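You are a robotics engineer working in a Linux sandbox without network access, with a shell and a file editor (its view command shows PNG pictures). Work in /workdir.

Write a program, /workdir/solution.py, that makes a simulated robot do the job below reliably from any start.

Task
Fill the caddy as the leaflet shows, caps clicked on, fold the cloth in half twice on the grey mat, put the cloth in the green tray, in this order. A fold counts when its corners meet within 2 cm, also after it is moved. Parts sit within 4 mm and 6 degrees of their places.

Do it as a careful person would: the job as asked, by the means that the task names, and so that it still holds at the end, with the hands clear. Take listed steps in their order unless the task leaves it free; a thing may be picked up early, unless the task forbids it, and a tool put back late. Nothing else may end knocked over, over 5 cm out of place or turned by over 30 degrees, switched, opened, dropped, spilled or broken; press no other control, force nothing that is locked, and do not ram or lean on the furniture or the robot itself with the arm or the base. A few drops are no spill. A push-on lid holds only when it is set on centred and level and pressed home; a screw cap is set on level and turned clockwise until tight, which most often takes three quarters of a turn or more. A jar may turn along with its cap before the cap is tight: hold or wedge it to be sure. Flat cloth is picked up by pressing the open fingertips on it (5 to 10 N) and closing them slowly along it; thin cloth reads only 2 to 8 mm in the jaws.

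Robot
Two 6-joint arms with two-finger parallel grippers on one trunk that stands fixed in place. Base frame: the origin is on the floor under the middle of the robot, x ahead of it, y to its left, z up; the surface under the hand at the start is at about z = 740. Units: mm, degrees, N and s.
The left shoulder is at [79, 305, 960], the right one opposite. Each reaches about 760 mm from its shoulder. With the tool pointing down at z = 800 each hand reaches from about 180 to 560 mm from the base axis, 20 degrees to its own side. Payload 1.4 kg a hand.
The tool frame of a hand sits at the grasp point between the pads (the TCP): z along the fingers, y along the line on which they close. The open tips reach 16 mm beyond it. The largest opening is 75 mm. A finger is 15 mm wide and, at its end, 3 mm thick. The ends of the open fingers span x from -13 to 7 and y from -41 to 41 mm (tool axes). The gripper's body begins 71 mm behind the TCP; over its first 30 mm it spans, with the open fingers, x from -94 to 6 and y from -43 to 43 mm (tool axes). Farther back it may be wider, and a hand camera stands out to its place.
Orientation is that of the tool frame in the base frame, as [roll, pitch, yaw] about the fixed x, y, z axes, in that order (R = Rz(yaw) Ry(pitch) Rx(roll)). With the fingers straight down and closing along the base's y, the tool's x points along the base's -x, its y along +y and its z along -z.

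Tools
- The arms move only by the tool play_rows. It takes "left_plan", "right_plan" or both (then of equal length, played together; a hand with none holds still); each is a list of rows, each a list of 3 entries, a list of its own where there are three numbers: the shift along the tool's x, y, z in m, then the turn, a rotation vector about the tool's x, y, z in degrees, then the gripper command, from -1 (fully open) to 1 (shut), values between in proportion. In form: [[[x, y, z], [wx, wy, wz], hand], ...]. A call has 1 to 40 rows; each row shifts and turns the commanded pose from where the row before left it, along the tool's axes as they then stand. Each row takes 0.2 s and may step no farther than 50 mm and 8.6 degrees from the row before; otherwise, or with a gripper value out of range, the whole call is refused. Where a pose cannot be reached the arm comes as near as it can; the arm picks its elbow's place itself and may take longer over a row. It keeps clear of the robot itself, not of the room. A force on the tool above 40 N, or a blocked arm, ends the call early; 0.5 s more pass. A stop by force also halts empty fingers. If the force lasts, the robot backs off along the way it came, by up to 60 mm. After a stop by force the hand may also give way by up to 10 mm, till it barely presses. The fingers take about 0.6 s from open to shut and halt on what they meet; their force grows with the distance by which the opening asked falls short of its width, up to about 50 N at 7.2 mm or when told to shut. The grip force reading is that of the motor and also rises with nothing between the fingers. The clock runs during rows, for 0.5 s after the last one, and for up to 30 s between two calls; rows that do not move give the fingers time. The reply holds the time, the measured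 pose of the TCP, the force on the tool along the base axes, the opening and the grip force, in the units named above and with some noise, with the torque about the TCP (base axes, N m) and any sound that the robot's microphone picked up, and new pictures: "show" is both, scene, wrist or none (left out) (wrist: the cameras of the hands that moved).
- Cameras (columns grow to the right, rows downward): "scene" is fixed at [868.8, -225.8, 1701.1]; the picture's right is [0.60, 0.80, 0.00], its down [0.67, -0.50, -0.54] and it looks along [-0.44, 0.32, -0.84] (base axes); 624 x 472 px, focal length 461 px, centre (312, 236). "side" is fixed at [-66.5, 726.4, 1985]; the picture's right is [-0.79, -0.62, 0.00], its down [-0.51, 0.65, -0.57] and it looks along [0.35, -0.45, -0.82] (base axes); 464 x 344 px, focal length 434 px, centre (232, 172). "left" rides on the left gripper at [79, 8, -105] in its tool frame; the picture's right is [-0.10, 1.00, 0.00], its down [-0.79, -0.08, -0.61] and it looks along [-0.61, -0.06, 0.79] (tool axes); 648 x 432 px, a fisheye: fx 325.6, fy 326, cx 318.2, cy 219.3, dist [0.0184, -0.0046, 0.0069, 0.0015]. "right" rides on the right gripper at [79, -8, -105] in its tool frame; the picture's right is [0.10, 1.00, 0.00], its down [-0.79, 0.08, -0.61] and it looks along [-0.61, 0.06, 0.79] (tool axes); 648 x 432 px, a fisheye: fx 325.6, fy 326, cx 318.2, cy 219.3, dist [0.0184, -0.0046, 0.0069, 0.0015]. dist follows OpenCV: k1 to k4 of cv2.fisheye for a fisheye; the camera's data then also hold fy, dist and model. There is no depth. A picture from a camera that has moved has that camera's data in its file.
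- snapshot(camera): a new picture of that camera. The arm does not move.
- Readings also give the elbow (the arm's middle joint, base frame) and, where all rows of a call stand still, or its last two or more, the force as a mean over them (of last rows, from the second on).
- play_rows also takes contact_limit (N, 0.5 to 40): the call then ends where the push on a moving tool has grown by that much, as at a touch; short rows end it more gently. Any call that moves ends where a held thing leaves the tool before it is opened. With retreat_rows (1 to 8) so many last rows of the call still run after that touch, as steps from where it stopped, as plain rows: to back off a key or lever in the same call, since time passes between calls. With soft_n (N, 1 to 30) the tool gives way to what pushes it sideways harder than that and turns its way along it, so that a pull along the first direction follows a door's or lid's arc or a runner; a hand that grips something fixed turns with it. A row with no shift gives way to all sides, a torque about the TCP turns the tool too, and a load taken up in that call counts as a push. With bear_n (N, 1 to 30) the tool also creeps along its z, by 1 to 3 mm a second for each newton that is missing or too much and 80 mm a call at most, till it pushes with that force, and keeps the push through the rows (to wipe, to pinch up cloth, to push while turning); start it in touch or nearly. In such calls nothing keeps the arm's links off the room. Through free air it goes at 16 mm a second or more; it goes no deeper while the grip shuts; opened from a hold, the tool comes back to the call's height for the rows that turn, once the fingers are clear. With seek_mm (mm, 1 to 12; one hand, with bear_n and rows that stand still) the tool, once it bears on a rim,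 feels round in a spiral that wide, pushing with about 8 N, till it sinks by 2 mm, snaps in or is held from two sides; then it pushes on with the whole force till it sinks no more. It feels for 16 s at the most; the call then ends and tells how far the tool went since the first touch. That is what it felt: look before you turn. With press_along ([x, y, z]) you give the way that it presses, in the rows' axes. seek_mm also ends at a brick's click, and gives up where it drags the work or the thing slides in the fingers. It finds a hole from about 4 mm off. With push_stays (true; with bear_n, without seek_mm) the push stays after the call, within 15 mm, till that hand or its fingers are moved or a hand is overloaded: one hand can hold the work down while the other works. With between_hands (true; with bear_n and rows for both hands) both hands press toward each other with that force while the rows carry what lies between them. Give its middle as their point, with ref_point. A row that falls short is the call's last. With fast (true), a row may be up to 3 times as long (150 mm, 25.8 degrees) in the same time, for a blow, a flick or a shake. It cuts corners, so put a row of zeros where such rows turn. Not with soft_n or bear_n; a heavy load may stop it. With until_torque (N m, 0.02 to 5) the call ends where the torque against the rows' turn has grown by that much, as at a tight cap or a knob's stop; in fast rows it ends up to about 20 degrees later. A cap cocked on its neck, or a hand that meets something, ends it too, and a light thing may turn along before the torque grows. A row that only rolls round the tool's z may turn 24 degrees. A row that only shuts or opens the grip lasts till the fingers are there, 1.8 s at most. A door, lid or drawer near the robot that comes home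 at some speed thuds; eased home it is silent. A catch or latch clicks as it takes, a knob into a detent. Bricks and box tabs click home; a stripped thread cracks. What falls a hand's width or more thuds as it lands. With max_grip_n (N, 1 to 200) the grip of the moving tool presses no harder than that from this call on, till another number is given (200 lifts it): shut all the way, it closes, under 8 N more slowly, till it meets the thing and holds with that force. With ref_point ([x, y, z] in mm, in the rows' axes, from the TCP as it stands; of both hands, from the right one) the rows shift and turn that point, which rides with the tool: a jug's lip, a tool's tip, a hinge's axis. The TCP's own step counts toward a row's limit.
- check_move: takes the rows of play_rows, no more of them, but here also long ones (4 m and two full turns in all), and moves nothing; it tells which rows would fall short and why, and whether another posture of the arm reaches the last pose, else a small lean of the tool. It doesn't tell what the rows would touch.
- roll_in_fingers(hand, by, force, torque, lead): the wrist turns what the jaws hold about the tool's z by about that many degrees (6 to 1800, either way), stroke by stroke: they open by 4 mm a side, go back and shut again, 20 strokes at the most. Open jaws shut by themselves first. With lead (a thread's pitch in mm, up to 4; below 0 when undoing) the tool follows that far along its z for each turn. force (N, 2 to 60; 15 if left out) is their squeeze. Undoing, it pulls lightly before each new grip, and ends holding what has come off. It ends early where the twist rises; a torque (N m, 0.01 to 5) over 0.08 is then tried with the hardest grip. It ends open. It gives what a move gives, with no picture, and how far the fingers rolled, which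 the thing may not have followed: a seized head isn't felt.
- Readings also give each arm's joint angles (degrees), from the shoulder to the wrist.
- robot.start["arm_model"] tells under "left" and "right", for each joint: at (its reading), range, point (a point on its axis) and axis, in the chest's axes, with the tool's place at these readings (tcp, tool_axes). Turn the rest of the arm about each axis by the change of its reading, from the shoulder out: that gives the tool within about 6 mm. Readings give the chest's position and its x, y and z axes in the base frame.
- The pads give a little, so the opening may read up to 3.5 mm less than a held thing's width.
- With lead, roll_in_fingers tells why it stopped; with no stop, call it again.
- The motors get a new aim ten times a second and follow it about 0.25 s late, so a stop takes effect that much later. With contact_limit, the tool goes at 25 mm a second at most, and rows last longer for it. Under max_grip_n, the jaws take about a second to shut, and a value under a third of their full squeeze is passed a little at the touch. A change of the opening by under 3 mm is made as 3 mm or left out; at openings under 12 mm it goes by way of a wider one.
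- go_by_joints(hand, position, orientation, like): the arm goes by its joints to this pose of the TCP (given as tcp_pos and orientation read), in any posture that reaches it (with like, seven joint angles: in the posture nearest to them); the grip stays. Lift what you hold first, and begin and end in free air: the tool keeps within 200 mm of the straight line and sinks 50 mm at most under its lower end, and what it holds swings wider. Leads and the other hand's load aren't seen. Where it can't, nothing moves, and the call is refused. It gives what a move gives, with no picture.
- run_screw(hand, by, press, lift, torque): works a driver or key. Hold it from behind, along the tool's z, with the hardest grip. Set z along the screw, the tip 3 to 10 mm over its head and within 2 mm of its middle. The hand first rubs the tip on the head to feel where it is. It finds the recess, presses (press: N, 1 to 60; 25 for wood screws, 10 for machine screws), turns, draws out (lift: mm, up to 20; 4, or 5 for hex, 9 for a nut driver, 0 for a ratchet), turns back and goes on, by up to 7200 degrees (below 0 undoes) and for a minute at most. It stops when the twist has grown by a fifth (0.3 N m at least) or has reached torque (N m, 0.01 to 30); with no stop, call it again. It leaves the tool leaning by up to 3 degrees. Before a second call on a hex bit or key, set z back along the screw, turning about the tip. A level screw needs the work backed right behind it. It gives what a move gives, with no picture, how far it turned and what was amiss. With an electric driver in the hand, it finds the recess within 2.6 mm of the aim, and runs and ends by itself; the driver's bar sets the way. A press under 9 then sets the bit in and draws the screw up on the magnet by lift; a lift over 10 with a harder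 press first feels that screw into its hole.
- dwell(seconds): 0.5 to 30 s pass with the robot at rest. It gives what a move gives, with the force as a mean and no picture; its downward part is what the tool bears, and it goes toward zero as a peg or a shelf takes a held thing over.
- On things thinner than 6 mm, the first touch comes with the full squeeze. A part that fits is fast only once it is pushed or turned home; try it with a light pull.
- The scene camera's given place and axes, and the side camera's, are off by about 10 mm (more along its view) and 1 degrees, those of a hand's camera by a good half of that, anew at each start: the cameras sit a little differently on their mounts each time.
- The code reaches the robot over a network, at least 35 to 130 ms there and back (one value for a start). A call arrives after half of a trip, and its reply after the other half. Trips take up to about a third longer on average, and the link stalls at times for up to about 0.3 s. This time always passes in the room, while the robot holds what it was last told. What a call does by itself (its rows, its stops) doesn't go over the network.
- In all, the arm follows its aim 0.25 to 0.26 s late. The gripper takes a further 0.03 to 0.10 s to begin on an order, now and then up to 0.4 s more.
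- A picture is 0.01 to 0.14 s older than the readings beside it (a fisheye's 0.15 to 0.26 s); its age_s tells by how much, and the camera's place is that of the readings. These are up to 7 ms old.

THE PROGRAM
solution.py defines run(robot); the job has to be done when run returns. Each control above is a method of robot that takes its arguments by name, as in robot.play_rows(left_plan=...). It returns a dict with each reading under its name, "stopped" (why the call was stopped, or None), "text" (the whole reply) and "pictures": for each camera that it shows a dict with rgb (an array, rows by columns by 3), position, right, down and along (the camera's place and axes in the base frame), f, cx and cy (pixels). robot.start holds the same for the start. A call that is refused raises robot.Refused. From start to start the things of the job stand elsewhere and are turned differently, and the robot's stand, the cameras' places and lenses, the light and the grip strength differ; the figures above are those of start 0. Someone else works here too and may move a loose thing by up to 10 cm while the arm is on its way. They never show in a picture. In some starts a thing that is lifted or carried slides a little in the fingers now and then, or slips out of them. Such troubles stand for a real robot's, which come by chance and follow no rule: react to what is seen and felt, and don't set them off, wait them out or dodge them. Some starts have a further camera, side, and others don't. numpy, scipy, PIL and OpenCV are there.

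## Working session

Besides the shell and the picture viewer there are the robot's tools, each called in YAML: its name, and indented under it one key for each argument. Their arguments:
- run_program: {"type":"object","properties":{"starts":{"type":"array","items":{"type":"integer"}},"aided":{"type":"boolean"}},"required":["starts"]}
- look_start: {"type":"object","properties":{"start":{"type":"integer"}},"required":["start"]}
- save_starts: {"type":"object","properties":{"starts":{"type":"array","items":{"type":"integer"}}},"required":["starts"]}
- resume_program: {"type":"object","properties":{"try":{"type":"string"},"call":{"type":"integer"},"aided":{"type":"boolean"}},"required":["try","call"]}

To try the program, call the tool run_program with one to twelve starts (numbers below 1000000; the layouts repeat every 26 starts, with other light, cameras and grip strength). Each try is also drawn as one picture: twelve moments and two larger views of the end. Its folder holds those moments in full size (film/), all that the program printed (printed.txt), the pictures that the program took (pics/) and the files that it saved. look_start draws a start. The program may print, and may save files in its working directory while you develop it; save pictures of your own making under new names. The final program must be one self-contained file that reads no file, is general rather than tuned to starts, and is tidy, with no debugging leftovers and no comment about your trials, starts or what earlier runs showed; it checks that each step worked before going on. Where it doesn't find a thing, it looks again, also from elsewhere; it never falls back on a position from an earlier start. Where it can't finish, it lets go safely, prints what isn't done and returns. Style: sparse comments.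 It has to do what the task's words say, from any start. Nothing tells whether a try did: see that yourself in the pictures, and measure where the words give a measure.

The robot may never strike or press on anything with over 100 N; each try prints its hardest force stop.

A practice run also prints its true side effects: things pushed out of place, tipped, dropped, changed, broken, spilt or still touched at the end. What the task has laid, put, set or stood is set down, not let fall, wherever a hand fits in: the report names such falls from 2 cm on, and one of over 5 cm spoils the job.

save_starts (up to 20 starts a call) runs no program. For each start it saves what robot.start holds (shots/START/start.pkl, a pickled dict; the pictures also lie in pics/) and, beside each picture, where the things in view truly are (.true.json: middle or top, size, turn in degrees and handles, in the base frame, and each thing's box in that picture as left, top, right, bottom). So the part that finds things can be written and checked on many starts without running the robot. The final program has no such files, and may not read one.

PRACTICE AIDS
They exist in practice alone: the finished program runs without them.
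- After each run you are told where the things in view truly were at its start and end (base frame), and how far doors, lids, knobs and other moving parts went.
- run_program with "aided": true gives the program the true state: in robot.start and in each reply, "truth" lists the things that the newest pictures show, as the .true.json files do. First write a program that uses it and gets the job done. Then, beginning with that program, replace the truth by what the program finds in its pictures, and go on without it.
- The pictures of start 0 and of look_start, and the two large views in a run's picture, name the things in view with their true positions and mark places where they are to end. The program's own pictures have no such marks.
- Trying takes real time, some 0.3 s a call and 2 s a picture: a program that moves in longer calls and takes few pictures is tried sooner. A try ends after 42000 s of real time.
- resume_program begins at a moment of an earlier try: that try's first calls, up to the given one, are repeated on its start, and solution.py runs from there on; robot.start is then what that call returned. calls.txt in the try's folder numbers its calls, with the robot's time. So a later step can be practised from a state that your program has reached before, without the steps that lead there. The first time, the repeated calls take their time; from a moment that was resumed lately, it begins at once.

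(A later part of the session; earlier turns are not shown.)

View /workdir/tmp/a.png

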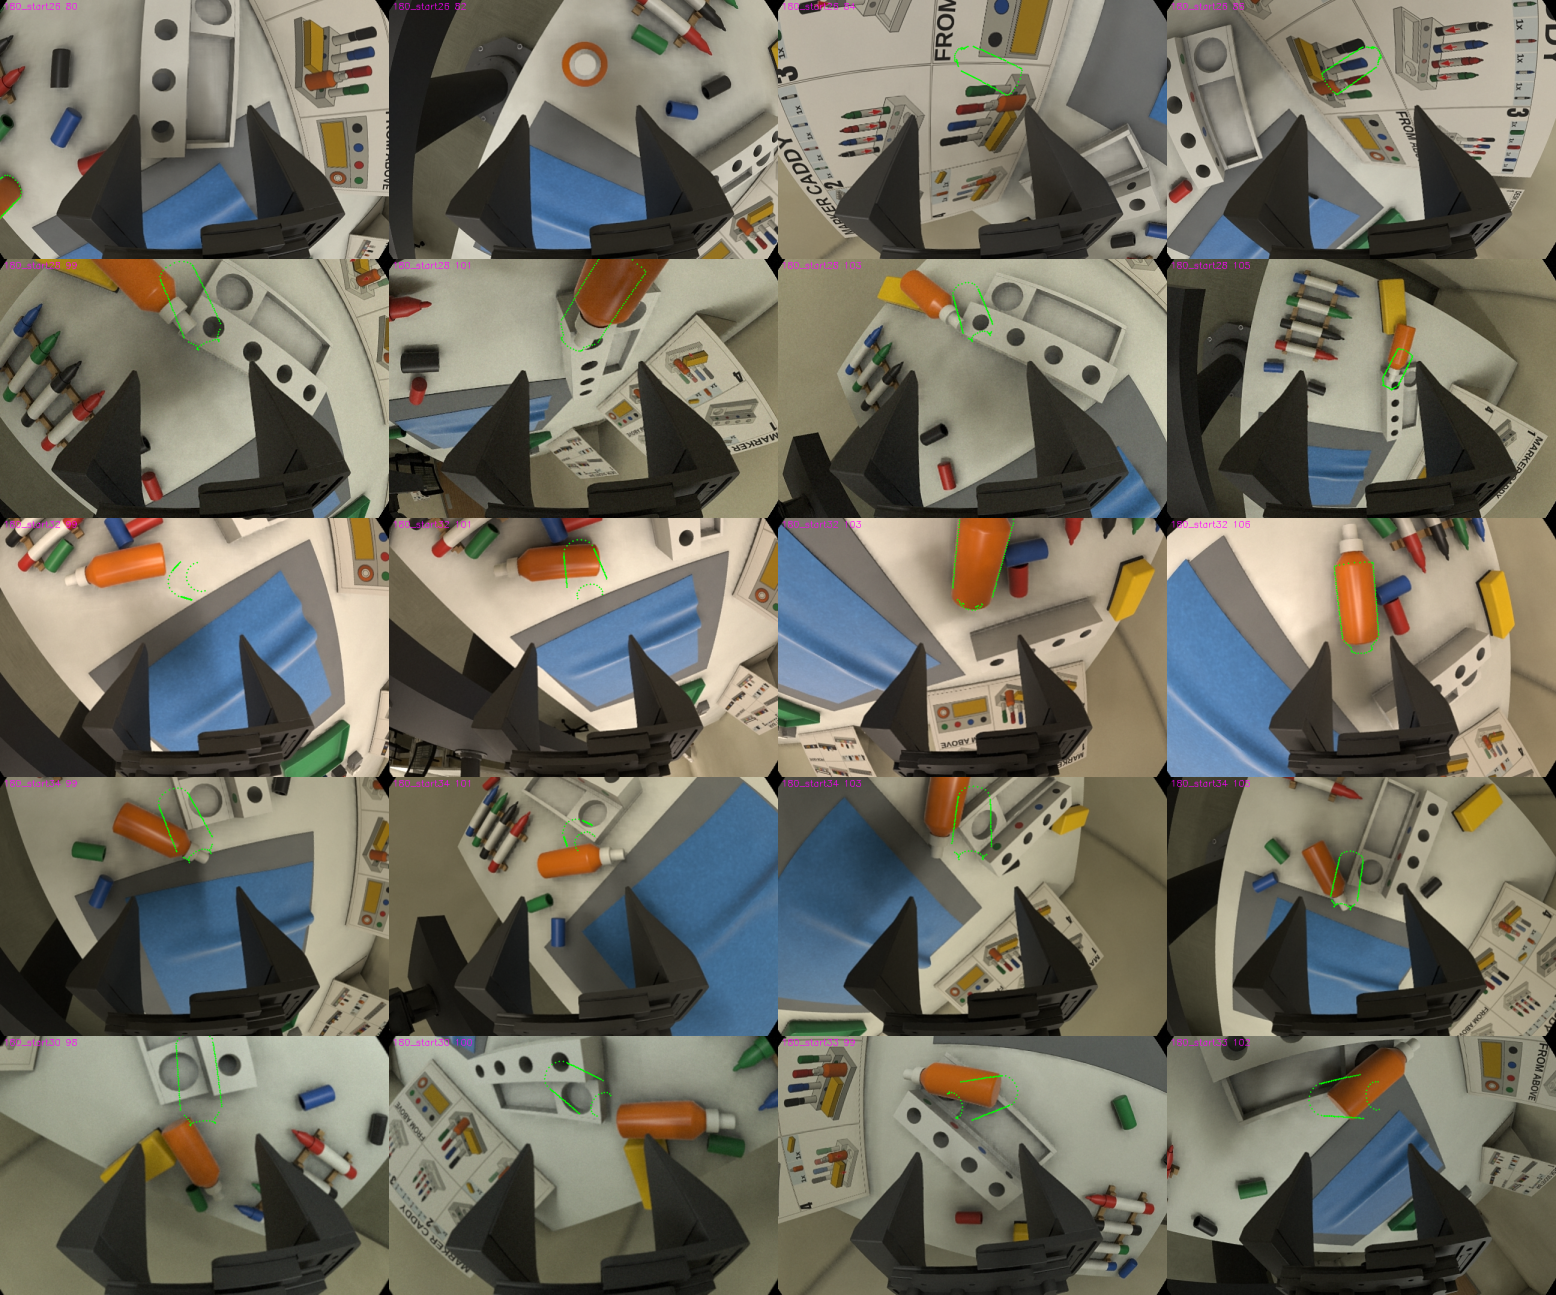

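```bash
cd /workdir && cat > tmp/e.py <<'E'
from ed import *
sub('src/f_things.py','''    for k, sign in ((0, -1), (-1, 1)):
        points, tangent, away''','''    edges += [creases(out * r[k] + UP * z[k], np.cross(UP, out), *sides[k - 1:k + 1]) for k in range(1, len(sides))]
    for k, sign in ((0, -1), (-1, 1)):
        points, tangent, away''')
f='src/h_survey.py'
sub(f,'''        best, others = (None, .55), self.scenery([thing] + contents)
''','''        best, others = (None, .55), self.scenery([thing] + contents)
        decoys = self.leaflets + ([] if thing.shape in (BOTTLE, ERASER) else others)
''')
sub(f,'gap(others, carry_balls(found[0]','gap(decoys, carry_balls(found[0]')
sub(f,'''        self.fixtures = [box(-2000, 2000, -2000, 2000, 0, TABLE), box(-2000, 2000, 760, 2000, -800, 1300).at(self.mat)] + boards(points, self.chance)
''','''        self.leaflets = boards(points, self.chance)
        self.fixtures = [box(-2000, 2000, -2000, 2000, 0, TABLE), box(-2000, 2000, 760, 2000, -800, 1300).at(self.mat)] + self.leaflets
''')
f='src/i_plan.py'
sub(f,"BOTTLE: [Pose()], ERASER: [Pose()]}","BOTTLE: [Pose()] * 2 + [lying(-58, 0, 19, 0)],\n         ERASER: [Pose()]}")
sub(f,'''        return Seat(None, list(poses), 0, np.where(room[best] > 10, onward, np.inf))''','''        toppled = (thing.shape is BOTTLE) * (1 - poses.R[:, 2, 2])
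        return Seat(None, list(poses), 0, np.where(room[best] > 10, onward + 50 * toppled, np.inf))''')
E
PYTHONPATH=. python3 tmp/e.py; python3 build.py; sed -n '/^def gap/,/^$/p' src/b_shapes.py; cat > t159.py <<'E'
from off import *
# how deep do true things lie in the leaflet solids?
out=[]
for d in sorted(glob.glob('runs/1[6-8]*_start*')):
    if not glob.glob(d+'/ck_*_survey_*'): continue
    b=bench(d[5:],'survey');B=b.fixtures[2:len(b.fixtures)-2*sum(bool(m.pose) for m in b.markers)]
    g=sorted((float(gap(B,carry_balls(t.pose,t.shape.balls),60.)),t.name) for t in b.things if t.pose);out.append((round(g[0][0]),g[0][1],d[5:],len(B)))
print(sorted(out)[:12],len(out),set(o[3] for o in out))
for run,lo,k in (('180_start26',82,1),('180_start32',97,2),('180_start34',97,1),('180_start34',97,3),('180_start30',97,2),('180_start31',97,1)):
    b=bench(run,'survey');b.leaflets=b.fixtures[2:-8];S=[s[0] for s in load(f'runs/{run}/states.pkl')]
    V=[replay(run,b,n) for n in [n for n in S if n>=lo][:k]]
    print(run,'%.2f'%fit(BOTTLE,b.bottle.pose,V[:1],ON_TABLE)[1],b.locate(b.bottle,V),b.bottle.middle(),b.bottle.pose.R[:,2],'%.2f'%fit(BOTTLE,b.bottle.pose,V[:1],ON_TABLE)[1])
E
python3 t159.py
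```

```text
def gap(solids, balls, cap=30.):
    """Least distance, up to cap, from balls (..., n, 4: centre and radius) to solids."""
    points = balls.reshape(-1, 4)
    least, (x, y, z, radius) = np.full(len(points), cap), np.ascontiguousarray(points.T)
    for solid in solids:
        reach, near = np.abs(solid.pose.R) @ solid.half + solid.pad + cap, np.arange(len(points))
        for axis, values in ((2, z), (0, x), (1, y)):
            near = near[np.abs(values[near] - solid.pose.p[axis]) < reach[axis] + radius[near]]
        least[near] = np.minimum(least[near], solid.distance(points[near, :3]) - solid.pad - radius[near])
    return least.reshape(balls.shape[:-1]).min(-1)

[(19, 'caddy', '166_start78', 2), (19, 'caddy', '178_start1014', 2), (19, 'caddy', '180_start26', 2), (34, 'caddy', '166_start87', 2), (34, 'caddy', '180_start35', 2), (39, 'bottle', '165_start76', 2), (40, 'bottle', '164_start76', 2), (40, 'bottle', '178_start1012', 2), (43, 'red cap', '164_start48', 2), (43, 'red cap', '165_start48', 2), (47, 'red cap', '164_start68', 2), (48, 'black cap', '164_start1025', 1)] 55 {1, 2}
180_start26 1.00 False [313.88 312.1  803.47] [ 0. -0.  1.] 1.00
180_start32 0.64 True [333.71 283.25 759.27] [-0.92  0.39 -0.01] 0.88
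180_start34 0.02 True [416.5  262.68 758.17] [ 0.76 -0.66  0.01] 0.92
180_start34 0.02 True [416.65 262.71 760.51] [ 0.75 -0.66  0.01] 0.92
180_start30 0.03 True [507.6  501.06 759.87] [-0.83  0.56  0.03] 0.83
180_start31 0.02 True [382.8   71.66 761.88] [-0.93  0.36 -0.  ] 0.84
```

```bash
cd /workdir && cat > dev/bo.py <<'E'
_put, _dropped = Hands.put, set()
def _dropping(self, arm, seat):
    name = arm.held.name
    if seat.base and name in K('drop', ()) and name not in _dropped:
        _dropped.add(name); rng = np.random.default_rng(self.robot.n); T = arm.tool()
        for _ in range(20):
            goal = Pose(T.p + rng.uniform([-20, -20, 15], [30, 20, 55]), turn(rng.normal(0, 13, 3)) @ T.R)
            if arm.slack(arm.line(goal, 20)).min() > 0 and gap(self.obstacles(arm), arm.balls(arm.line(goal, 20), arm.opening, arm.load())).min() > 3: self.glide(arm, goal); break
        self.grip(arm, 65, 6); self.grip(arm, 0, 6); log('DROPPED'); raise Slipped(name)
    _put(self, arm, seat)
Hands.put = _dropping
E
./var.sh none "[dict(drop=('bottle','eraser'))]" dbg cdbg bo full
```

```text
(no output)
```

run_program:
  starts: [90,91,92,93,94,95,96,97,98,99]
  aided: true

```text
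start 90: the program ran to its end; ended at 1112 s after 536 calls; force stops 0; side effects: wb spray on the floor; picture: runs/181_start90/film.png
truly, at the start (base frame, mm): marker caddy middle [571.0, 362.0, 763.0], turned -6.0 degrees; black marker middle [423.0, 497.0, 755.0], turned -90.0 degrees; blue marker middle [423.0, 585.0, 755.0], turned -90.0 degrees; red marker middle [423.0, 455.0, 755.0], turned -90.0 degrees; green marker middle [423.0, 541.0, 755.0], turned -90.0 degrees; board eraser middle [563.0, 501.0, 755.0], turned -7.0 degrees; board spray bottle middle [325.0, 233.0, 798.0], turned 72.0 degrees; black marker cap middle [327.0, 352.0, 750.0], turned 163.0 degrees; blue marker cap middle [429.0, 307.0, 750.0], turned -158.0 degrees; red marker cap middle [325.0, 452.0, 750.0], turned -124.0 degrees; green marker cap middle [723.0, 469.0, 750.0], turned -174.0 degrees; cloth middle [534.0, 95.0, 744.0], its own corners [[363.0, 227.0, 743.0], [400.0, -76.0, 743.0], [705.0, -32.0, 743.0], [670.0, 253.0, 743.0]], 99% lying open; grey mat top [534.0, 95.0, 742.0], turned -90.0 degrees; tray top [695.0, -223.0, 744.0], turned -107.0 degrees
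truly, at the end (base frame, mm): marker caddy middle [552.0, 331.0, 764.0], turned -6.0 degrees; black marker middle [491.0, 370.0, 810.0], turned -54.0 degrees; blue marker middle [534.0, 365.0, 810.0], turned -142.0 degrees; red marker middle [578.0, 360.0, 810.0], turned -142.0 degrees; green marker middle [621.0, 354.0, 810.0], turned -126.0 degrees; board eraser middle [522.0, 314.0, 763.0], turned -7.0 degrees; board spray bottle middle [218.0, 337.0, 19.0], turned -34.0 degrees; black marker cap middle [491.0, 371.0, 865.0], turned -107.0 degrees; blue marker cap middle [534.0, 366.0, 865.0], turned -116.0 degrees; red marker cap middle [578.0, 361.0, 865.0], turned -107.0 degrees; green marker cap middle [621.0, 355.0, 865.0], turned 101.0 degrees; cloth middle [534.0, 95.0, 744.0], its own corners [[363.0, 227.0, 743.0], [400.0, -76.0, 743.0], [705.0, -32.0, 743.0], [670.0, 253.0, 743.0]], 99% lying open; grey mat top [534.0, 95.0, 742.0], turned -90.0 degrees; tray top [695.0, -223.0, 744.0], turned -107.0 degrees
STUCK the bottle is not in its place
calls 536 real 1227

start 91: the program ran to its end; ended at 1377 s after 680 calls; force stops 0; side effects: wb cloth is still touched; picture: runs/181_start91/film.png
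truly, at the start (base frame, mm): marker caddy middle [539.0, 350.0, 763.0], turned -90.0 degrees; black marker middle [373.0, 447.0, 755.0], turned -90.0 degrees; blue marker middle [373.0, 535.0, 755.0], turned -90.0 degrees; red marker middle [373.0, 405.0, 755.0], turned -90.0 degrees; green marker middle [373.0, 491.0, 755.0], turned -90.0 degrees; board eraser middle [590.0, 506.0, 755.0], turned 178.0 degrees; board spray bottle middle [324.0, 269.0, 798.0], turned -22.0 degrees; black marker cap middle [297.0, 352.0, 750.0], turned -135.0 degrees; blue marker cap middle [408.0, 255.0, 750.0], turned 131.0 degrees; red marker cap middle [680.0, 458.0, 750.0], turned -103.0 degrees; green marker cap middle [641.0, 355.0, 750.0], turned -53.0 degrees; cloth middle [471.0, 13.0, 744.0], its own corners [[302.0, 149.0, 743.0], [333.0, -155.0, 743.0], [639.0, -118.0, 743.0], [610.0, 169.0, 743.0]], 99% lying open; grey mat top [484.0, 45.0, 742.0], turned -90.0 degrees; tray top [588.0, -255.0, 744.0], turned -91.0 degrees
truly, at the end (base frame, mm): marker caddy middle [539.0, 350.0, 763.0], turned -90.0 degrees; black marker middle [569.0, 415.0, 810.0], turned -115.0 degrees; blue marker middle [570.0, 372.0, 810.0], turned -106.0 degrees; red marker middle [569.0, 328.0, 810.0], turned -68.0 degrees; green marker middle [569.0, 284.0, 810.0], turned -45.0 degrees; board eraser middle [519.0, 377.0, 761.0], turned -90.0 degrees; board spray bottle middle [518.0, 290.0, 804.0], turned -81.0 degrees; black marker cap middle [569.0, 415.0, 864.0], turned 129.0 degrees; blue marker cap middle [570.0, 372.0, 864.0], turned 172.0 degrees; red marker cap middle [569.0, 328.0, 864.0], turned -175.0 degrees; green marker cap middle [569.0, 284.0, 864.0], turned 177.0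 degrees; cloth middle [391.0, -26.0, 762.0], its own corners [[446.0, -82.0, 816.0], [446.0, -81.0, 815.0], [445.0, -80.0, 813.0], [445.0, -80.0, 816.0]], 23% lying open; grey mat top [484.0, 45.0, 742.0], turned -90.0 degrees; tray top [573.0, -269.0, 744.0], turned -94.0 degrees; green tray middle [573.0, -269.0, 755.0], turned -94.0 degrees; blue charging module middle [559.0, -440.0, 762.0], turned -87.0 degrees
oss(UP, way), pitch=K('pitch', 27) + up * K('slope', .25)) for back, up in vias]
                                                         ~~~^~~~
numpy._core._exceptions._UFuncNoLoopError: ufunc 'multiply' did not contain a loop with signature matching types (dtype('<U6'), dtype('float64')) -> None

calls 680 real 1656

start 92: the program ran to its end; ended at 1130 s after 543 calls; force stops 0; side effects: wb spray on the floor; picture: runs/181_start92/film.png
truly, at the start (base frame, mm): marker caddy middle [522.0, 297.0, 763.0], turned -86.0 degrees; black marker middle [373.0, 347.0, 755.0], turned -90.0 degrees; blue marker middle [373.0, 435.0, 755.0], turned -90.0 degrees; red marker middle [373.0, 305.0, 755.0], turned -90.0 degrees; green marker middle [373.0, 391.0, 755.0], turned -90.0 degrees; board eraser middle [652.0, 215.0, 755.0], turned -85.0 degrees; board spray bottle middle [535.0, 440.0, 798.0], turned 80.0 degrees; black marker cap middle [367.0, 246.0, 750.0], turned -37.0 degrees; blue marker cap middle [290.0, 194.0, 750.0], turned 41.0 degrees; red marker cap middle [377.0, 160.0, 750.0], turned 153.0 degrees; green marker cap middle [428.0, 218.0, 750.0], turned -153.0 degrees; cloth middle [520.0, -78.0, 744.0], its own corners [[362.0, 70.0, 743.0], [370.0, -235.0, 743.0], [678.0, -221.0, 743.0], [671.0, 67.0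, 743.0]], 99% lying open; grey mat top [484.0, -55.0, 742.0], turned -90.0 degrees; tray top [715.0, -398.0, 744.0], turned -92.0 degrees
truly, at the end (base frame, mm): marker caddy middle [522.0, 297.0, 763.0], turned -86.0 degrees; black marker middle [548.0, 365.0, 810.0], turned -117.0 degrees; blue marker middle [551.0, 321.0, 810.0], turned -60.0 degrees; red marker middle [553.0, 278.0, 810.0], turned -131.0 degrees; green marker middle [556.0, 232.0, 810.0], turned -42.0 degrees; board eraser middle [499.0, 324.0, 761.0], turned 94.0 degrees; board spray bottle middle [623.0, 680.0, 19.0], turned 118.0 degrees; black marker cap middle [548.0, 365.0, 864.0], turned 170.0 degrees; blue marker cap middle [551.0, 321.0, 864.0], turned 163.0 degrees; red marker cap middle [553.0, 278.0, 864.0], turned -135.0 degrees; green marker cap middle [556.0, 232.0, 864.0], turned 165.0 degrees; cloth middle [520.0, -78.0, 744.0], its own corners [[362.0, 70.0, 743.0], [370.0, -235.0, 743.0], [678.0, -221.0, 743.0], [671.0, 67.0, 743.0]], 99% lying open; grey mat top [484.0, -55.0, 742.0], turned -90.0 degrees; tray top [715.0, -398.0, 744.0], turned -92.0 degrees
STUCK the bottle is not in its place
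calls 543 real 1223

start 93: the program ran to its end; ended at 1258 s after 639 calls; force stops 0; side effects: wb cloth is still touched; picture: runs/181_start93/film.png
truly, at the start (base frame, mm): marker caddy middle [584.0, 212.0, 764.0], turned 44.0 degrees; black marker middle [373.0, 347.0, 755.0], turned -90.0 degrees; blue marker middle [373.0, 435.0, 755.0], turned -90.0 degrees; red marker middle [373.0, 305.0, 755.0], turned -90.0 degrees; green marker middle [373.0, 391.0, 755.0], turned -90.0 degrees; board eraser middle [639.0, 396.0, 755.0], turned -171.0 degrees; board spray bottle middle [513.0, 364.0, 798.0], turned -111.0 degrees; black marker cap middle [440.0, 250.0, 750.0], turned 77.0 degrees; blue marker cap middle [390.0, 174.0, 750.0], turned -156.0 degrees; red marker cap middle [291.0, 245.0, 750.0], turned 103.0 degrees; green marker cap middle [272.0, 350.0, 750.0], turned 65.0 degrees; cloth middle [450.0, -87.0, 744.0], its own corners [[284.0, 52.0, 743.0], [309.0, -252.0, 743.0], [616.0, -221.0, 743.0], [592.0, 67.0, 743.0]], 99% lying open; grey mat top [484.0, -55.0, 742.0], turned -90.0 degrees; tray top [641.0, -386.0, 744.0], turned -89.0 degrees
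truly, at the end (base frame, mm): marker caddy middle [584.0, 212.0, 764.0], turned 44.0 degrees; black marker middle [516.0, 188.0, 811.0], turned -82.0 degrees; green marker middle [610.0, 280.0, 810.0], turned -41.0 degrees; board eraser middle [577.0, 178.0, 763.0], turned -136.0 degrees; board spray bottle middle [643.0, 240.0, 805.0], turned -72.0 degrees; black marker cap middle [516.0, 188.0, 866.0], turned -167.0 degrees; blue marker cap middle [547.0, 218.0, 865.0], turned 86.0 degrees; red marker cap middle [578.0, 250.0, 865.0], turned 148.0 degrees; green marker cap middle [610.0, 281.0, 865.0], turned 154.0 degrees; cloth middle [390.0, -127.0, 762.0], its own corners [[443.0, -180.0, 816.0], [443.0, -180.0, 814.0], [444.0, -181.0, 814.0], [442.0, -180.0, 817.0]], 23% lying open; grey mat top [484.0, -55.0, 742.0], turned -90.0 degrees; tray top [562.0, -375.0, 744.0], turned -95.0 degrees; green tray middle [562.0, -375.0, 755.0], turned -95.0 degrees; blue charging module middle [559.0, -540.0, 762.0], turned -87.0 degrees
oss(UP, way), pitch=K('pitch', 27) + up * K('slope', .25)) for back, up in vias]
                                                         ~~~^~~~
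numpy._core._exceptions._UFuncNoLoopError: ufunc 'multiply' did not contain a loop with signature matching types (dtype('<U6'), dtype('float64')) -> None

calls 639 real 1538

start 94: the program ran to its end; ended at 1273 s after 629 calls; force stops 0; side effects: wb cloth is still touched; picture: runs/181_start94/film.png
truly, at the start (base frame, mm): marker caddy middle [461.0, 209.0, 763.0], turned -90.0 degrees; black marker middle [323.0, 297.0, 755.0], turned -90.0 degrees; blue marker middle [323.0, 385.0, 755.0], turned -90.0 degrees; red marker middle [323.0, 255.0, 755.0], turned -90.0 degrees; green marker middle [323.0, 341.0, 755.0], turned -90.0 degrees; board eraser middle [592.0, 278.0, 755.0], turned 123.0 degrees; board spray bottle middle [276.0, 198.0, 798.0], turned 2.0 degrees; black marker cap middle [455.0, 365.0, 750.0], turned 0.0 degrees; blue marker cap middle [239.0, 141.0, 750.0], turned 23.0 degrees; red marker cap middle [629.0, 163.0, 750.0], turned -41.0 degrees; green marker cap middle [311.0, 132.0, 750.0], turned -89.0 degrees; cloth middle [464.0, -108.0, 744.0], its own corners [[281.0, 8.0, 743.0], [346.0, -291.0, 743.0], [646.0, -219.0, 741.0], [585.0, 63.0, 743.0]], 99% lying open; grey mat top [434.0, -105.0, 742.0], turned -90.0 degrees; tray top [643.0, -401.0, 744.0], turned -77.0 degrees
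truly, at the end (base frame, mm): marker caddy middle [461.0, 209.0, 763.0], turned -90.0 degrees; black marker middle [492.0, 275.0, 810.0], turned -133.0 degrees; blue marker middle [492.0, 231.0, 810.0], turned -142.0 degrees; red marker middle [491.0, 187.0, 810.0], turned -147.0 degrees; green marker middle [491.0, 142.0, 810.0], turned -152.0 degrees; board eraser middle [441.0, 235.0, 761.0], turned 90.0 degrees; board spray bottle middle [440.0, 149.0, 804.0], turned 85.0 degrees; black marker cap middle [492.0, 275.0, 864.0], turned 130.0 degrees; blue marker cap middle [492.0, 231.0, 864.0], turned 179.0 degrees; red marker cap middle [491.0, 187.0, 864.0], turned -171.0 degrees; green marker cap middle [491.0, 142.0, 864.0], turned -162.0 degrees; cloth middle [374.0, -174.0, 769.0], its own corners [[421.0, -237.0, 818.0], [423.0, -239.0, 817.0], [421.0, -236.0, 815.0], [409.0, -215.0, 826.0]], 20% lying open; grey mat top [434.0, -105.0, 742.0], turned -90.0 degrees; tray top [560.0, -421.0, 744.0], turned -92.0 degrees; green tray middle [560.0, -421.0, 755.0], turned -92.0 degrees; blue charging module middle [509.0, -590.0, 762.0], turned -87.0 degrees
oss(UP, way), pitch=K('pitch', 27) + up * K('slope', .25)) for back, up in vias]
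                                                         ~~~^~~~
numpy._core._exceptions._UFuncNoLoopError: ufunc 'multiply' did not contain a loop with signature matching types (dtype('<U6'), dtype('float64')) -> None

calls 629 real 1627

start 95: the program ran to its end; ended at 1360 s after 673 calls; force stops 0; side effects: wb cloth is still touched; picture: runs/181_start95/film.png
truly, at the start (base frame, mm): marker caddy middle [545.0, 237.0, 763.0], turned -96.0 degrees; black marker middle [373.0, 347.0, 755.0], turned -90.0 degrees; blue marker middle [373.0, 435.0, 755.0], turned -90.0 degrees; red marker middle [373.0, 305.0, 755.0], turned -90.0 degrees; green marker middle [373.0, 391.0, 755.0], turned -90.0 degrees; board eraser middle [605.0, 419.0, 755.0], turned 142.0 degrees; board spray bottle middle [338.0, 228.0, 798.0], turned -17.0 degrees; black marker cap middle [270.0, 293.0, 750.0], turned 165.0 degrees; blue marker cap middle [417.0, 198.0, 750.0], turned 142.0 degrees; red marker cap middle [645.0, 216.0, 750.0], turned 117.0 degrees; green marker cap middle [354.0, 155.0, 751.0], turned 98.0 degrees; cloth middle [521.0, -68.0, 744.0], its own corners [[337.0, 46.0, 743.0], [405.0, -252.0, 743.0], [704.0, -178.0, 741.0], [640.0, 104.0, 743.0]], 99% lying open; grey mat top [484.0, -55.0, 742.0], turned -90.0 degrees; tray top [549.0, -382.0, 744.0], turned -86.0 degrees
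truly, at the end (base frame, mm): marker caddy middle [545.0, 237.0, 763.0], turned -96.0 degrees; black marker middle [583.0, 300.0, 810.0], turned -136.0 degrees; blue marker middle [578.0, 255.0, 810.0], turned -113.0 degrees; red marker middle [572.0, 212.0, 810.0], turned -130.0 degrees; green marker middle [569.0, 168.0, 810.0], turned -55.0 degrees; board eraser middle [527.0, 265.0, 761.0], turned -95.0 degrees; board spray bottle middle [519.0, 180.0, 804.0], turned -29.0 degrees; black marker cap middle [583.0, 300.0, 864.0], turned 126.0 degrees; blue marker cap middle [578.0, 255.0, 864.0], turned -177.0 degrees; red marker cap middle [572.0, 212.0, 864.0], turned -157.0 degrees; green marker cap middle [569.0, 168.0, 864.0], turned -136.0 degrees; cloth middle [402.0, -128.0, 763.0], its own corners [[461.0, -178.0, 820.0], [457.0, -176.0, 814.0], [461.0, -179.0, 814.0], [457.0, -175.0, 820.0]], 23% lying open; grey mat top [484.0, -55.0, 742.0], turned -90.0 degrees; tray top [552.0, -372.0, 744.0], turned -96.0 degrees; green tray middle [552.0, -372.0, 755.0], turned -96.0 degrees; blue charging module middle [559.0, -540.0, 762.0], turned -87.0 degrees
oss(UP, way), pitch=K('pitch', 27) + up * K('slope', .25)) for back, up in vias]
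                                                         ~~~^~~~
numpy._core._exceptions._UFuncNoLoopError: ufunc 'multiply' did not contain a loop with signature matching types (dtype('<U6'), dtype('float64')) -> None

calls 673 real 1637

start 96: the program ran to its end; ended at 1801 s after 881 calls; force stops 0; side effects: wb cloth is still touched; picture: runs/181_start96/film.png
truly, at the start (base frame, mm): marker caddy middle [691.0, 256.0, 763.0], turned 2.0 degrees; black marker middle [473.0, 397.0, 755.0], turned -90.0 degrees; blue marker middle [473.0, 485.0, 755.0], turned -90.0 degrees; red marker middle [473.0, 355.0, 755.0], turned -90.0 degrees; green marker middle [473.0, 441.0, 755.0], turned -90.0 degrees; board eraser middle [718.0, 420.0, 755.0], turned 51.0 degrees; board spray bottle middle [516.0, 222.0, 798.0], turned 91.0 degrees; black marker cap middle [392.0, 222.0, 750.0], turned -145.0 degrees; blue marker cap middle [440.0, 222.0, 750.0], turned -79.0 degrees; red marker cap middle [358.0, 466.0, 750.0], turned -42.0 degrees; green marker cap middle [533.0, 302.0, 750.0], turned -52.0 degrees; cloth middle [584.0, -5.0, 744.0], its own corners [[413.0, 127.0, 743.0], [450.0, -176.0, 743.0], [755.0, -132.0, 743.0], [720.0, 153.0, 743.0]], 99% lying open; grey mat top [584.0, -5.0, 742.0], turned -90.0 degrees; tray top [759.0, -339.0, 744.0], turned -96.0 degrees
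truly, at the end (base frame, mm): marker caddy middle [691.0, 256.0, 763.0], turned 2.0 degrees; black marker middle [625.0, 283.0, 810.0], turned -128.0 degrees; blue marker middle [668.0, 285.0, 810.0], turned -153.0 degrees; red marker middle [712.0, 286.0, 810.0], turned -132.0 degrees; green marker middle [755.0, 288.0, 810.0], turned -124.0 degrees; board eraser middle [666.0, 235.0, 761.0], turned 3.0 degrees; board spray bottle middle [754.0, 237.0, 804.0], turned 103.0 degrees; black marker cap middle [625.0, 283.0, 864.0], turned 144.0 degrees; blue marker cap middle [668.0, 285.0, 864.0], turned -177.0 degrees; red marker cap middle [712.0, 286.0, 864.0], turned -178.0 degrees; green marker cap middle [755.0, 288.0, 864.0], turned 160.0 degrees; cloth middle [469.0, -76.0, 765.0], its own corners [[517.0, -130.0, 828.0], [521.0, -133.0, 821.0], [522.0, -135.0, 817.0], [512.0, -123.0, 827.0]], 22% lying open; grey mat top [584.0, -5.0, 742.0], turned -90.0 degrees; tray top [579.0, -325.0, 744.0], turned -101.0 degrees; green tray middle [579.0, -325.0, 755.0], turned -101.0 degrees; blue charging module middle [659.0, -490.0, 762.0], turned -87.0 degrees
oss(UP, way), pitch=K('pitch', 27) + up * K('slope', .25)) for back, up in vias]
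                                                         ~~~^~~~
numpy._core._exceptions._UFuncNoLoopError: ufunc 'multiply' did not contain a loop with signature matching types (dtype('<U6'), dtype('float64')) -> None

calls 881 real 2234

start 97: the program ran to its end; ended at 997 s after 492 calls; force stops 0; side effects: none; picture: runs/181_start97/film.png
truly, at the start (base frame, mm): marker caddy middle [594.0, 340.0, 763.0], turned 20.0 degrees; black marker middle [373.0, 397.0, 755.0], turned -90.0 degrees; blue marker middle [373.0, 485.0, 755.0], turned -90.0 degrees; red marker middle [373.0, 355.0, 755.0], turned -90.0 degrees; green marker middle [373.0, 441.0, 755.0], turned -90.0 degrees; board eraser middle [714.0, 474.0, 755.0], turned -168.0 degrees; board spray bottle middle [455.0, 248.0, 798.0], turned 80.0 degrees; black marker cap middle [329.0, 261.0, 750.0], turned -118.0 degrees; blue marker cap middle [257.0, 318.0, 750.0], turned -71.0 degrees; red marker cap middle [521.0, 462.0, 750.0], turned 68.0 degrees; green marker cap middle [276.0, 413.0, 750.0], turned -89.0 degrees; cloth middle [507.0, -25.0, 744.0], its own corners [[322.0, 87.0, 743.0], [393.0, -210.0, 743.0], [691.0, -132.0, 741.0], [624.0, 148.0, 743.0]], 99% lying open; grey mat top [484.0, -5.0, 742.0], turned -90.0 degrees; tray top [647.0, -322.0, 744.0], turned -82.0 degrees
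truly, at the end (base frame, mm): marker caddy middle [594.0, 340.0, 763.0], turned 20.0 degrees; black marker middle [522.0, 346.0, 810.0], turned -127.0 degrees; blue marker middle [564.0, 361.0, 810.0], turned -126.0 degrees; red marker middle [605.0, 376.0, 810.0], turned -109.0 degrees; green marker middle [646.0, 390.0, 810.0], turned -126.0 degrees; board eraser middle [495.0, 491.0, 762.0], turned -68.0 degrees; board spray bottle middle [455.0, 248.0, 798.0], turned 80.0 degrees; black marker cap middle [522.0, 346.0, 864.0], turned 140.0 degrees; blue marker cap middle [564.0, 361.0, 864.0], turned 141.0 degrees; red marker cap middle [605.0, 376.0, 864.0], turned 152.0 degrees; green marker cap middle [646.0, 390.0, 864.0], turned 141.0 degrees; cloth middle [507.0, -25.0, 744.0], its own corners [[322.0, 87.0, 743.0], [393.0, -210.0, 743.0], [691.0, -132.0, 741.0], [624.0, 148.0, 743.0]], 99% lying open; grey mat top [484.0, -5.0, 742.0], turned -90.0 degrees; tray top [647.0, -322.0, 744.0], turned -82.0 degrees
STUCK the eraser is not in its place
calls 492 real 1092

start 98: the program ran to its end; ended at 1401 s after 736 calls; force stops 0; side effects: wb cloth is still touched; picture: runs/181_start98/film.png
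truly, at the start (base frame, mm): marker caddy middle [478.0, 255.0, 763.0], turned -85.0 degrees; black marker middle [323.0, 347.0, 755.0], turned -90.0 degrees; blue marker middle [323.0, 435.0, 755.0], turned -90.0 degrees; red marker middle [323.0, 305.0, 755.0], turned -90.0 degrees; green marker middle [323.0, 391.0, 755.0], turned -90.0 degrees; board eraser middle [468.0, 405.0, 755.0], turned 8.0 degrees; board spray bottle middle [364.0, 215.0, 798.0], turned -176.0 degrees; black marker cap middle [289.0, 151.0, 750.0], turned 169.0 degrees; blue marker cap middle [383.0, 150.0, 750.0], turned 16.0 degrees; red marker cap middle [564.0, 329.0, 750.0], turned -90.0 degrees; green marker cap middle [579.0, 263.0, 750.0], turned -129.0 degrees; cloth middle [396.0, -65.0, 744.0], its own corners [[214.0, 51.0, 741.0], [278.0, -247.0, 743.0], [578.0, -176.0, 743.0], [517.0, 106.0, 743.0]], 99% lying open; grey mat top [434.0, -55.0, 742.0], turned -90.0 degrees; tray top [592.0, -380.0, 744.0], turned -102.0 degrees
truly, at the end (base frame, mm): marker caddy middle [478.0, 255.0, 763.0], turned -85.0 degrees; black marker middle [503.0, 323.0, 810.0], turned -112.0 degrees; blue marker middle [505.0, 281.0, 810.0], turned -101.0 degrees; red marker middle [511.0, 237.0, 810.0], turned -147.0 degrees; green marker middle [514.0, 193.0, 810.0], turned -59.0 degrees; board eraser middle [457.0, 280.0, 761.0], turned -85.0 degrees; board spray bottle middle [465.0, 194.0, 804.0], turned 91.0 degrees; black marker cap middle [503.0, 323.0, 864.0], turned 138.0 degrees; blue marker cap middle [505.0, 281.0, 864.0], turned 138.0 degrees; red marker cap middle [511.0, 237.0, 864.0], turned 180.0 degrees; green marker cap middle [514.0, 193.0, 864.0], turned -109.0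 degrees; cloth middle [391.0, -119.0, 766.0], its own corners [[447.0, -173.0, 822.0], [442.0, -168.0, 813.0], [448.0, -173.0, 814.0], [439.0, -164.0, 820.0]], 22% lying open; grey mat top [434.0, -55.0, 742.0], turned -90.0 degrees; tray top [592.0, -380.0, 744.0], turned -102.0 degrees; green tray middle [592.0, -380.0, 755.0], turned -102.0 degrees; blue charging module middle [509.0, -540.0, 762.0], turned -87.0 degrees
oss(UP, way), pitch=K('pitch', 27) + up * K('slope', .25)) for back, up in vias]
                                                         ~~~^~~~
numpy._core._exceptions._UFuncNoLoopError: ufunc 'multiply' did not contain a loop with signature matching types (dtype('<U6'), dtype('float64')) -> None

calls 736 real 1776

start 99: the program ran to its end; ended at 1101 s after 550 calls; force stops 0; side effects: wb spray on the floor; picture: runs/181_start99/film.png
truly, at the start (base frame, mm): marker caddy middle [605.0, 261.0, 763.0], turned -141.0 degrees; black marker middle [373.0, 347.0, 755.0], turned -90.0 degrees; blue marker middle [373.0, 435.0, 755.0], turned -90.0 degrees; red marker middle [373.0, 305.0, 755.0], turned -90.0 degrees; green marker middle [373.0, 391.0, 755.0], turned -90.0 degrees; board eraser middle [635.0, 418.0, 755.0], turned -29.0 degrees; board spray bottle middle [365.0, 224.0, 798.0], turned 97.0 degrees; black marker cap middle [474.0, 282.0, 750.0], turned 130.0 degrees; blue marker cap middle [299.0, 168.0, 750.0], turned -164.0 degrees; red marker cap middle [459.0, 169.0, 750.0], turned 7.0 degrees; green marker cap middle [377.0, 165.0, 750.0], turned 116.0 degrees; cloth middle [524.0, -80.0, 744.0], its own corners [[355.0, 56.0, 743.0], [386.0, -248.0, 743.0], [692.0, -211.0, 741.0], [663.0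, 76.0, 743.0]], 99% lying open; grey mat top [484.0, -55.0, 742.0], turned -90.0 degrees; tray top [708.0, -372.0, 744.0], turned -86.0 degrees
truly, at the end (base frame, mm): marker caddy middle [605.0, 261.0, 763.0], turned -141.0 degrees; black marker middle [676.0, 280.0, 810.0], turned -132.0 degrees; blue marker middle [640.0, 251.0, 810.0], turned -131.0 degrees; red marker middle [607.0, 224.0, 810.0], turned -145.0 degrees; green marker middle [573.0, 197.0, 810.0], turned -45.0 degrees; board eraser middle [614.0, 294.0, 761.0], turned 39.0 degrees; board spray bottle middle [488.0, 230.0, 19.0], turned -105.0 degrees; black marker cap middle [676.0, 280.0, 864.0], turned 120.0 degrees; blue marker cap middle [640.0, 251.0, 864.0], turned 120.0 degrees; red marker cap middle [607.0, 224.0, 864.0], turned 119.0 degrees; green marker cap middle [573.0, 197.0, 864.0], turned -109.0 degrees; cloth middle [524.0, -80.0, 744.0], its own corners [[355.0, 56.0, 743.0], [386.0, -248.0, 743.0], [692.0, -211.0, 741.0], [663.0, 76.0, 743.0]], 99% lying open; grey mat top [484.0, -55.0, 742.0], turned -90.0 degrees; tray top [708.0, -372.0, 744.0], turned -86.0 degrees
STUCK the bottle is not in its place
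calls 550 real 1189
```

```bash
cd /workdir && sed -i "s/K('drop', ())/K('let_fall', ())/" dev/bo.py; cat > t160.py <<'E'
from off import *
for s,name in ((90,'bottle'),(92,'bottle'),(99,'bottle'),(97,'eraser')):
    d=f'runs/181_start{s}';L=load(d+'/log.pkl');last=None;o=[]
    for c,nm,kw,r in L:
        for t in r.get('truth') or []:
            if name in t['name'] and (last is None or norm(np.array(t['centre'])-last)>4): last=np.array(t['centre']);o.append('%d/%.0fs %s t%s'%(c,r['clock'],','.join('%.0f'%v for v in last),t.get('tilt')))
    print(s,' | '.join(o[:14]))
E
python3 t160.py; for s in 91 93 94 95 96 98; do ./lg.sh 181_start$s '^eraser 0' 400 | sed 's/checkpoint [0-9]* fill.*//' | grep -oE '(eraser|bottle) [0-9] [0-9]+;|STUCK [a-z ]*|DROPPED|slid [0-9.]+ -> [0-9.]+' | tr '\n' ' '; echo; done
```

```text
90 0/0s 325,233,798 t0 | 399/816s 322,233,832 t1 | 400/819s 331,242,868 t26 | 401/821s 218,337,19 t90
92 0/0s 535,440,798 t0 | 407/827s 529,438,826 t1 | 408/829s 603,524,675 t61 | 409/830s 623,680,19 t90
99 0/0s 365,224,798 t0 | 403/778s 363,226,831 t1 | 404/780s 349,243,857 t12 | 405/782s 278,280,759 t90 | 418/827s 237,212,758 t92 | 419/831s 488,230,19 t90
97 0/0s 714,474,755 t0 | 339/672s 711,472,782 t1 | 341/677s 508,467,780 t0 | 342/678s 509,468,776 t0 | 343/680s 510,469,756 t1 | 355/701s 508,471,788 t1 | 356/702s 500,479,831 t14 | 357/704s 495,491,762 t90
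eraser 0 384; DROPPED STUCK eraser  eraser 1 401; eraser 2 435; bottle 0 437; DROPPED STUCK bottle  bottle 1 454; slid 0.70 -> 0.77 bottle 2 486; eraser 0 488; 
eraser 0 344; eraser 1 362; DROPPED STUCK eraser  eraser 2 377; eraser 3 417; bottle 0 419; DROPPED STUCK bottle  bottle 1 433; bottle 2 474; eraser 0 476; 
eraser 0 344; DROPPED STUCK eraser  eraser 1 360; STUCK the eraser has moved  eraser 2 366; eraser 3 391; bottle 0 393; DROPPED STUCK bottle  bottle 1 410; slid 0.58 -> 0.74 bottle 2 442; eraser 0 444; 
eraser 0 395; DROPPED STUCK eraser  eraser 1 412; STUCK the eraser has moved  eraser 2 417; STUCK the eraser has moved  eraser 3 423; STUCK the eraser has moved  eraser 4 428; eraser 5 468; bottle 0 470; DROPPED STUCK bottle  bottle 1 484; bottle 2 514; eraser 0 516; 
eraser 0 350; eraser 1 366; DROPPED STUCK eraser  eraser 2 380; STUCK the caddy was not found  eraser 3 476; eraser 4 516; bottle 0 518; DROPPED STUCK bottle  bottle 1 534; bottle 2 551; slid 0.69 -> 0.76 STUCK the bottle does not go in  bottle 3 649; bottle 4 691; eraser 0 693; 
eraser 0 379; DROPPED STUCK eraser  eraser 1 394; eraser 2 422; bottle 0 424; DROPPED STUCK bottle  bottle 1 438; bottle 2 482; eraser 0 484; 
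```

```bash
cd /workdir && F='s/(unmoved|put cost|dip)[^;]*;//g'; ./lg.sh 181_start99 '^bottle 1' 12 | sed -E "$F"; echo; ./lg.sh 181_start95 '^eraser 1' 22 | sed -E "$F"; echo; ./lg.sh 181_start96 '^eraser 2' 40 | sed -E "$F" | cut -c1-2000; echo;  ./lg.sh 181_start96 '^bottle 2' 90 | sed -E 's/(unmoved|put cost|refit caddy)[^;]*;//g' | cut -c1-2500
```

```text
bottle 1 408; refit bottle 0.04 moved [-6.9 0.8 0.1] err [68 -34.3 47.6] tilt 90; refit bottle 0.94 moved [3.2 -0.5 -0.9] err [1.4 -0.1 -2.4] tilt 90; take left tilt 60 q5 -25 q6 -102 cost 46 True; refit bottle 0.68 moved [-3.7 -2.1 1.2] err [-2.3 -2.2 -1.2] tilt 90; STUCK a pose was out of reach 417; JUMP 418 board spray bottle [278 280 759] [237 212 758];bottle 2 418; refit bottle 0.00 moved [0.1 0 -0] err [-212.3 47.8 738.8] tilt 90; refit bottle 0.00 moved [0 0 0] err [-212.3 47.8 738.8] tilt 90; refit bottle 0.01 moved [1.9 3.7 0.1] err [-210.4 51.5 738.9] tilt 90; STUCK the bottle was not found 483;bottle 3 483;

eraser 1 412; refit eraser 0.62 moved [-9.5 -7 -0.1] err [0.4 1.3 9.8] tilt 0; take left tilt 29 q5 -6 q6 23 cost 24 True; refit eraser 0.45 moved [1.8 1.1 -0.1] err [2.3 2.4 9.7] tilt 0; STUCK the eraser has moved 417;eraser 2 417; refit eraser 0.65 moved [-0.6 -0.9 0.2] err [-0.2 0.4 10.1] tilt 0; take left tilt 29 q5 -2 q6 17 cost 24 True; refit eraser 0.30 moved [8.4 -0.5 -0.6] err [8.2 -0.1 9.5] tilt 0; STUCK the eraser has moved 422;eraser 3 423; refit eraser 0.74 moved [-0.1 -0.8 -0.4] err [-0.3 -0.4 9.6] tilt 0; take left tilt 35 q5 -4 q6 17 cost 25 False; refit eraser 0.30 moved [6.8 -1.3 -1.1] err [6.5 -1.8 8.5] tilt 0; STUCK the eraser has moved 428;eraser 4 428; refit eraser 0.59 moved [0.3 0.1 0.2] err [-0 -0.4 9.8] tilt 0; refit eraser 0.90 moved [0.7 1 0.7] err [1.1 0.9 0.9] tilt 0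; take left tilt 42 q5 -11 q6 14 cost 21 True; refit eraser 1.00 moved [-0.2 -0.6 0.4] err [0.9 0.2 1.2] tilt 0; gripped 44.5 of 44.5 miss [0.9 -0 0.3];  hold 0.89 [-2.1 -0.9 -1.6] [0.5 0.1 0.3] 44.5;

eraser 2 380; refit eraser 0.13 moved [-7.4 -0.5 -0.2] err [5.9 0.4 9.8] tilt 0; refit eraser 0.99 moved [0.3 0.7 -0.6] err [-0.1 0.3 0.8] tilt 0; take left tilt 48 q5 40 q6 -51 cost 25 True; refit eraser 1.00 moved [0.4 1.3 0.6] err [0.3 1.5 1.4] tilt 0; gripped 44.5 of 44.5 miss [1.7 1.4 1.1];  hold 0.86 [-2.3 -0.2 -2.6] [-0.5 -0.1 0.4] 44.5;  refit caddy 0.39 moved [0.1 0.7 0.1] err [-0.8 -0.6 0.1] tilt 0;  refit caddy 0.06 moved [0.1 0 0] err [-0.8 -1.3 -0] tilt 0;  refit caddy 0.15 moved [-0.5 -0 -0] err [-1.3 -1.3 -0.1] tilt 0;  refit caddy 0.14 moved [0 0 0] err [-0.8 -1.3 -0] tilt 0;  refit caddy 0.12 moved [0 -0 0] err [0.6 -0.3 -0.1] tilt 0;  refit caddy 0.15 moved [-0 -0.1 -0] err [2.4 1.5 -0.2] tilt 0; STUCK the caddy was not found 467; hold 0.69 [-3.3 0.2 -2.1] [-0.6 -6 0.5] 44.5;  lowered [0.9 -0.1 2.5];eraser 3 476; refit eraser 1.00 moved [-0.4 -0.3 0.4] err [-1.2 0.8 0.9] tilt 0; take left tilt 48 q5 24 q6 -24 cost 21 True; refit eraser 1.00 moved [1.2 0.9 0.4] err [-0 1.7 1.4] tilt 0; gripped 44.5 of 44.5 miss [-1.5 -0 0.9];  hold 0.74 [1.4 0.4 -1.7] [-0.2 0.2 -0.2] 44.5;  refit caddy 0.56 moved [-0.5 -0.9 -0.5] err [2 0.7 -0.7] tilt 0; hold 0.63 [1.8 0.1 -1.5] [-0.4 1.6 0.4] 44.5; refit caddy 0.72 moved [-2.7 -0.5 0.7] err [-0.8 0.3 0.1] tilt 0; miss [0.7 -2.9 -2.2] skew 2.4; hold 0.44 [-0.9 0.4 -4.2] [-0.3 -1.3 0] 44.5; refit caddy 0.76 moved [-0 0.4 0.5] err [-0.8 0.7 0.6] tilt 0; miss [-0.6 0.8 -3.2] skew 2.8; hold 0.81 [1.7 -0.2 -1.6] [-0.2 1.5 0.5] 44.5; refit caddy 0.73 moved [-0 0.2 0] err [-0.8 0.9 0.6] tilt 0;

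bottle 2 551; refit bottle 0.83 moved [-2.4 -3 0.2] err [-0.5 0.2 -0.4] tilt 90; take left tilt 21 q5 -21 q6 -55 cost 12 True; refit bottle 0.84 moved [0.7 0.1 -0.6] err [0.3 0.3 -1] tilt 90; gripped 36.2 of 36.5 miss [0.9 0.9 -2];  hold 0.77 [-0.5 0.8 0.2] [0.2 -0.8 -0.5] 36.2;  hold 0.79 [-1.3 0.3 0.7] [-0.1 -0.7 0.3] 36.2; miss [0.4 -0.6 -5.4] skew 1.2; slid 0.69 -> 0.76 [-1.2 0.4 1] [0.2 -4.1 -0.3]; hold 0.76 [-0 0 0] [0 0 0] 36.2;  miss [-4.4 -2.1 5.3] skew 2.8; hold 0.89 [0.5 0.1 -0.2] [0 0 -0] 36.2; miss [-2.7 0.3 -3.3] skew 0.2; hold 0.71 [0 0 0.1] [-0 0.1 0] 36.2;  miss [2.9 -0.1 2.6] skew 0.8; hold 0.73 [0 0 0.1] [-0 0.2 0] 36.2;  miss [0.3 0.3 0.5] skew 0.8; dip [0.7 2.3 19.3] 0.6; dip [2.7 -3.8 16.5] 3.3; dip [3.1 -4.2 16] 3.8; dip [7.6 -3.4 16.4] 3.4; dip [-0.1 -4.6 22.4] -2.6; dip [6.7 -4.2 18.6] 1.2;  hold 0.72 [0.1 -0.1 -0] [0.1 -0 -0.1] 36.2;  miss [4.1 0.8 2.6] skew 1.7; hold 0.70 [-0 0 0.1] [0.1 0.1 -0.2] 36.2;  miss [0.3 1.6 0.8] skew 0.3; hold 0.72 [-0 -0.1 0.1] [0.1 -0.1 -0.2] 36.2;  miss [-0.4 -0.9 1.3] skew 0.8; stray [2.6 -0.1 0]; dip [1.6 -2.1 19.1] 0.6; dip [-1.1 0.8 19.5] 0.2; dip [-1.2 1.1 18.4] 1.3; dip [-1.4 -2.2 19.3] 0.4; dip [1.7 3.4 16.2] 3.6; dip [1.5 3.1 15.9] 4.0;  hold 0.90 [0.4 0.1 -0.2] [-0 -0 0.1] 36.2; miss [-0.9 -1.4 -5.6] skew 0.3; hold 0.88 [0.4 -0 -0.2] [-0 -0 0.1] 36.2; miss [-0.3 -0.3 -2.8] skew 0.5; dip [1.5 3.8 19.1] 0.9; dip [1.5 -1.6 14.9] 5.1; dip [5.3 -2.2 13.9] 6.0; lowered [5.9 -1.7 16.3]; lowered [8 -0 15.8]; lowered [7.3 -0.1 14.2];  STUCK the bottle does not go in 639; hold 0.86 [0.6 0 -0.1] [0 1 -0] 36.2;  lowered [1.8 -2.1 1.5];bottle 3 649; refit bottle 0.92 moved [-0.3 5.9 -0.4] err [-1.5 0.3 -0.4] tilt 0; take left tilt 60 q5 -41 q6 29 cost 12 True; refit bottle 0.86 moved [2.9 -0.8 0.6] err [1.3 -0.5 0.2]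 tilt 0; gripped 36.0 of 36.5 miss [-0.6 0.3 -1.6];  hold 0.85 [0.3 0.6 -0.2] [0.1 0.5 -0.4] 36.0;  hold 0.74 [-0.4 0.3 -0.2] [-0 0.2 0] 36.0;  miss [2.6 -0.5 -4.9] skew 1.3; hold 0.70 [-0.8 0.3 0.2] [0.1 -0.5 -0.2] 36.0;  miss [-1.8 -0.1 -0.6] skew 1.7; hold 0.69 [-0.9 0.3 0.2] [0.1 -0.7 -0.3] 36.0;  miss [0.4 -0.2 1.4] skew 0.4; dip [2.2 2.5 21.6] -1.7; dip [-0.1 -0.9 18.8] 1.1; dip [0.5 -1.7 17.2] 2.7; dip [3.6 -0.9 14.1] 5.9; lowered [3.4 1.5 15.1]; lowered [4 0.5 6.8];bottle 4 691;   seated? [2.7 -1.8 -0.3] tilt 0.2 bottle 0.94 moved [2.7 -1.8 -0.3] err [0.5 -0.3 -1.1] tilt 0;checkpoint 693 bottle;eraser 0 693; 
```

```bash
cd /workdir && sed -e 's/draw(v,b.bottle.pose)/draw(v,b.caddy.pose,shape=CADDY)/' t158.py > t161.py && python3 t161.py 181_start96:392,12
```

```text
(no output)
```

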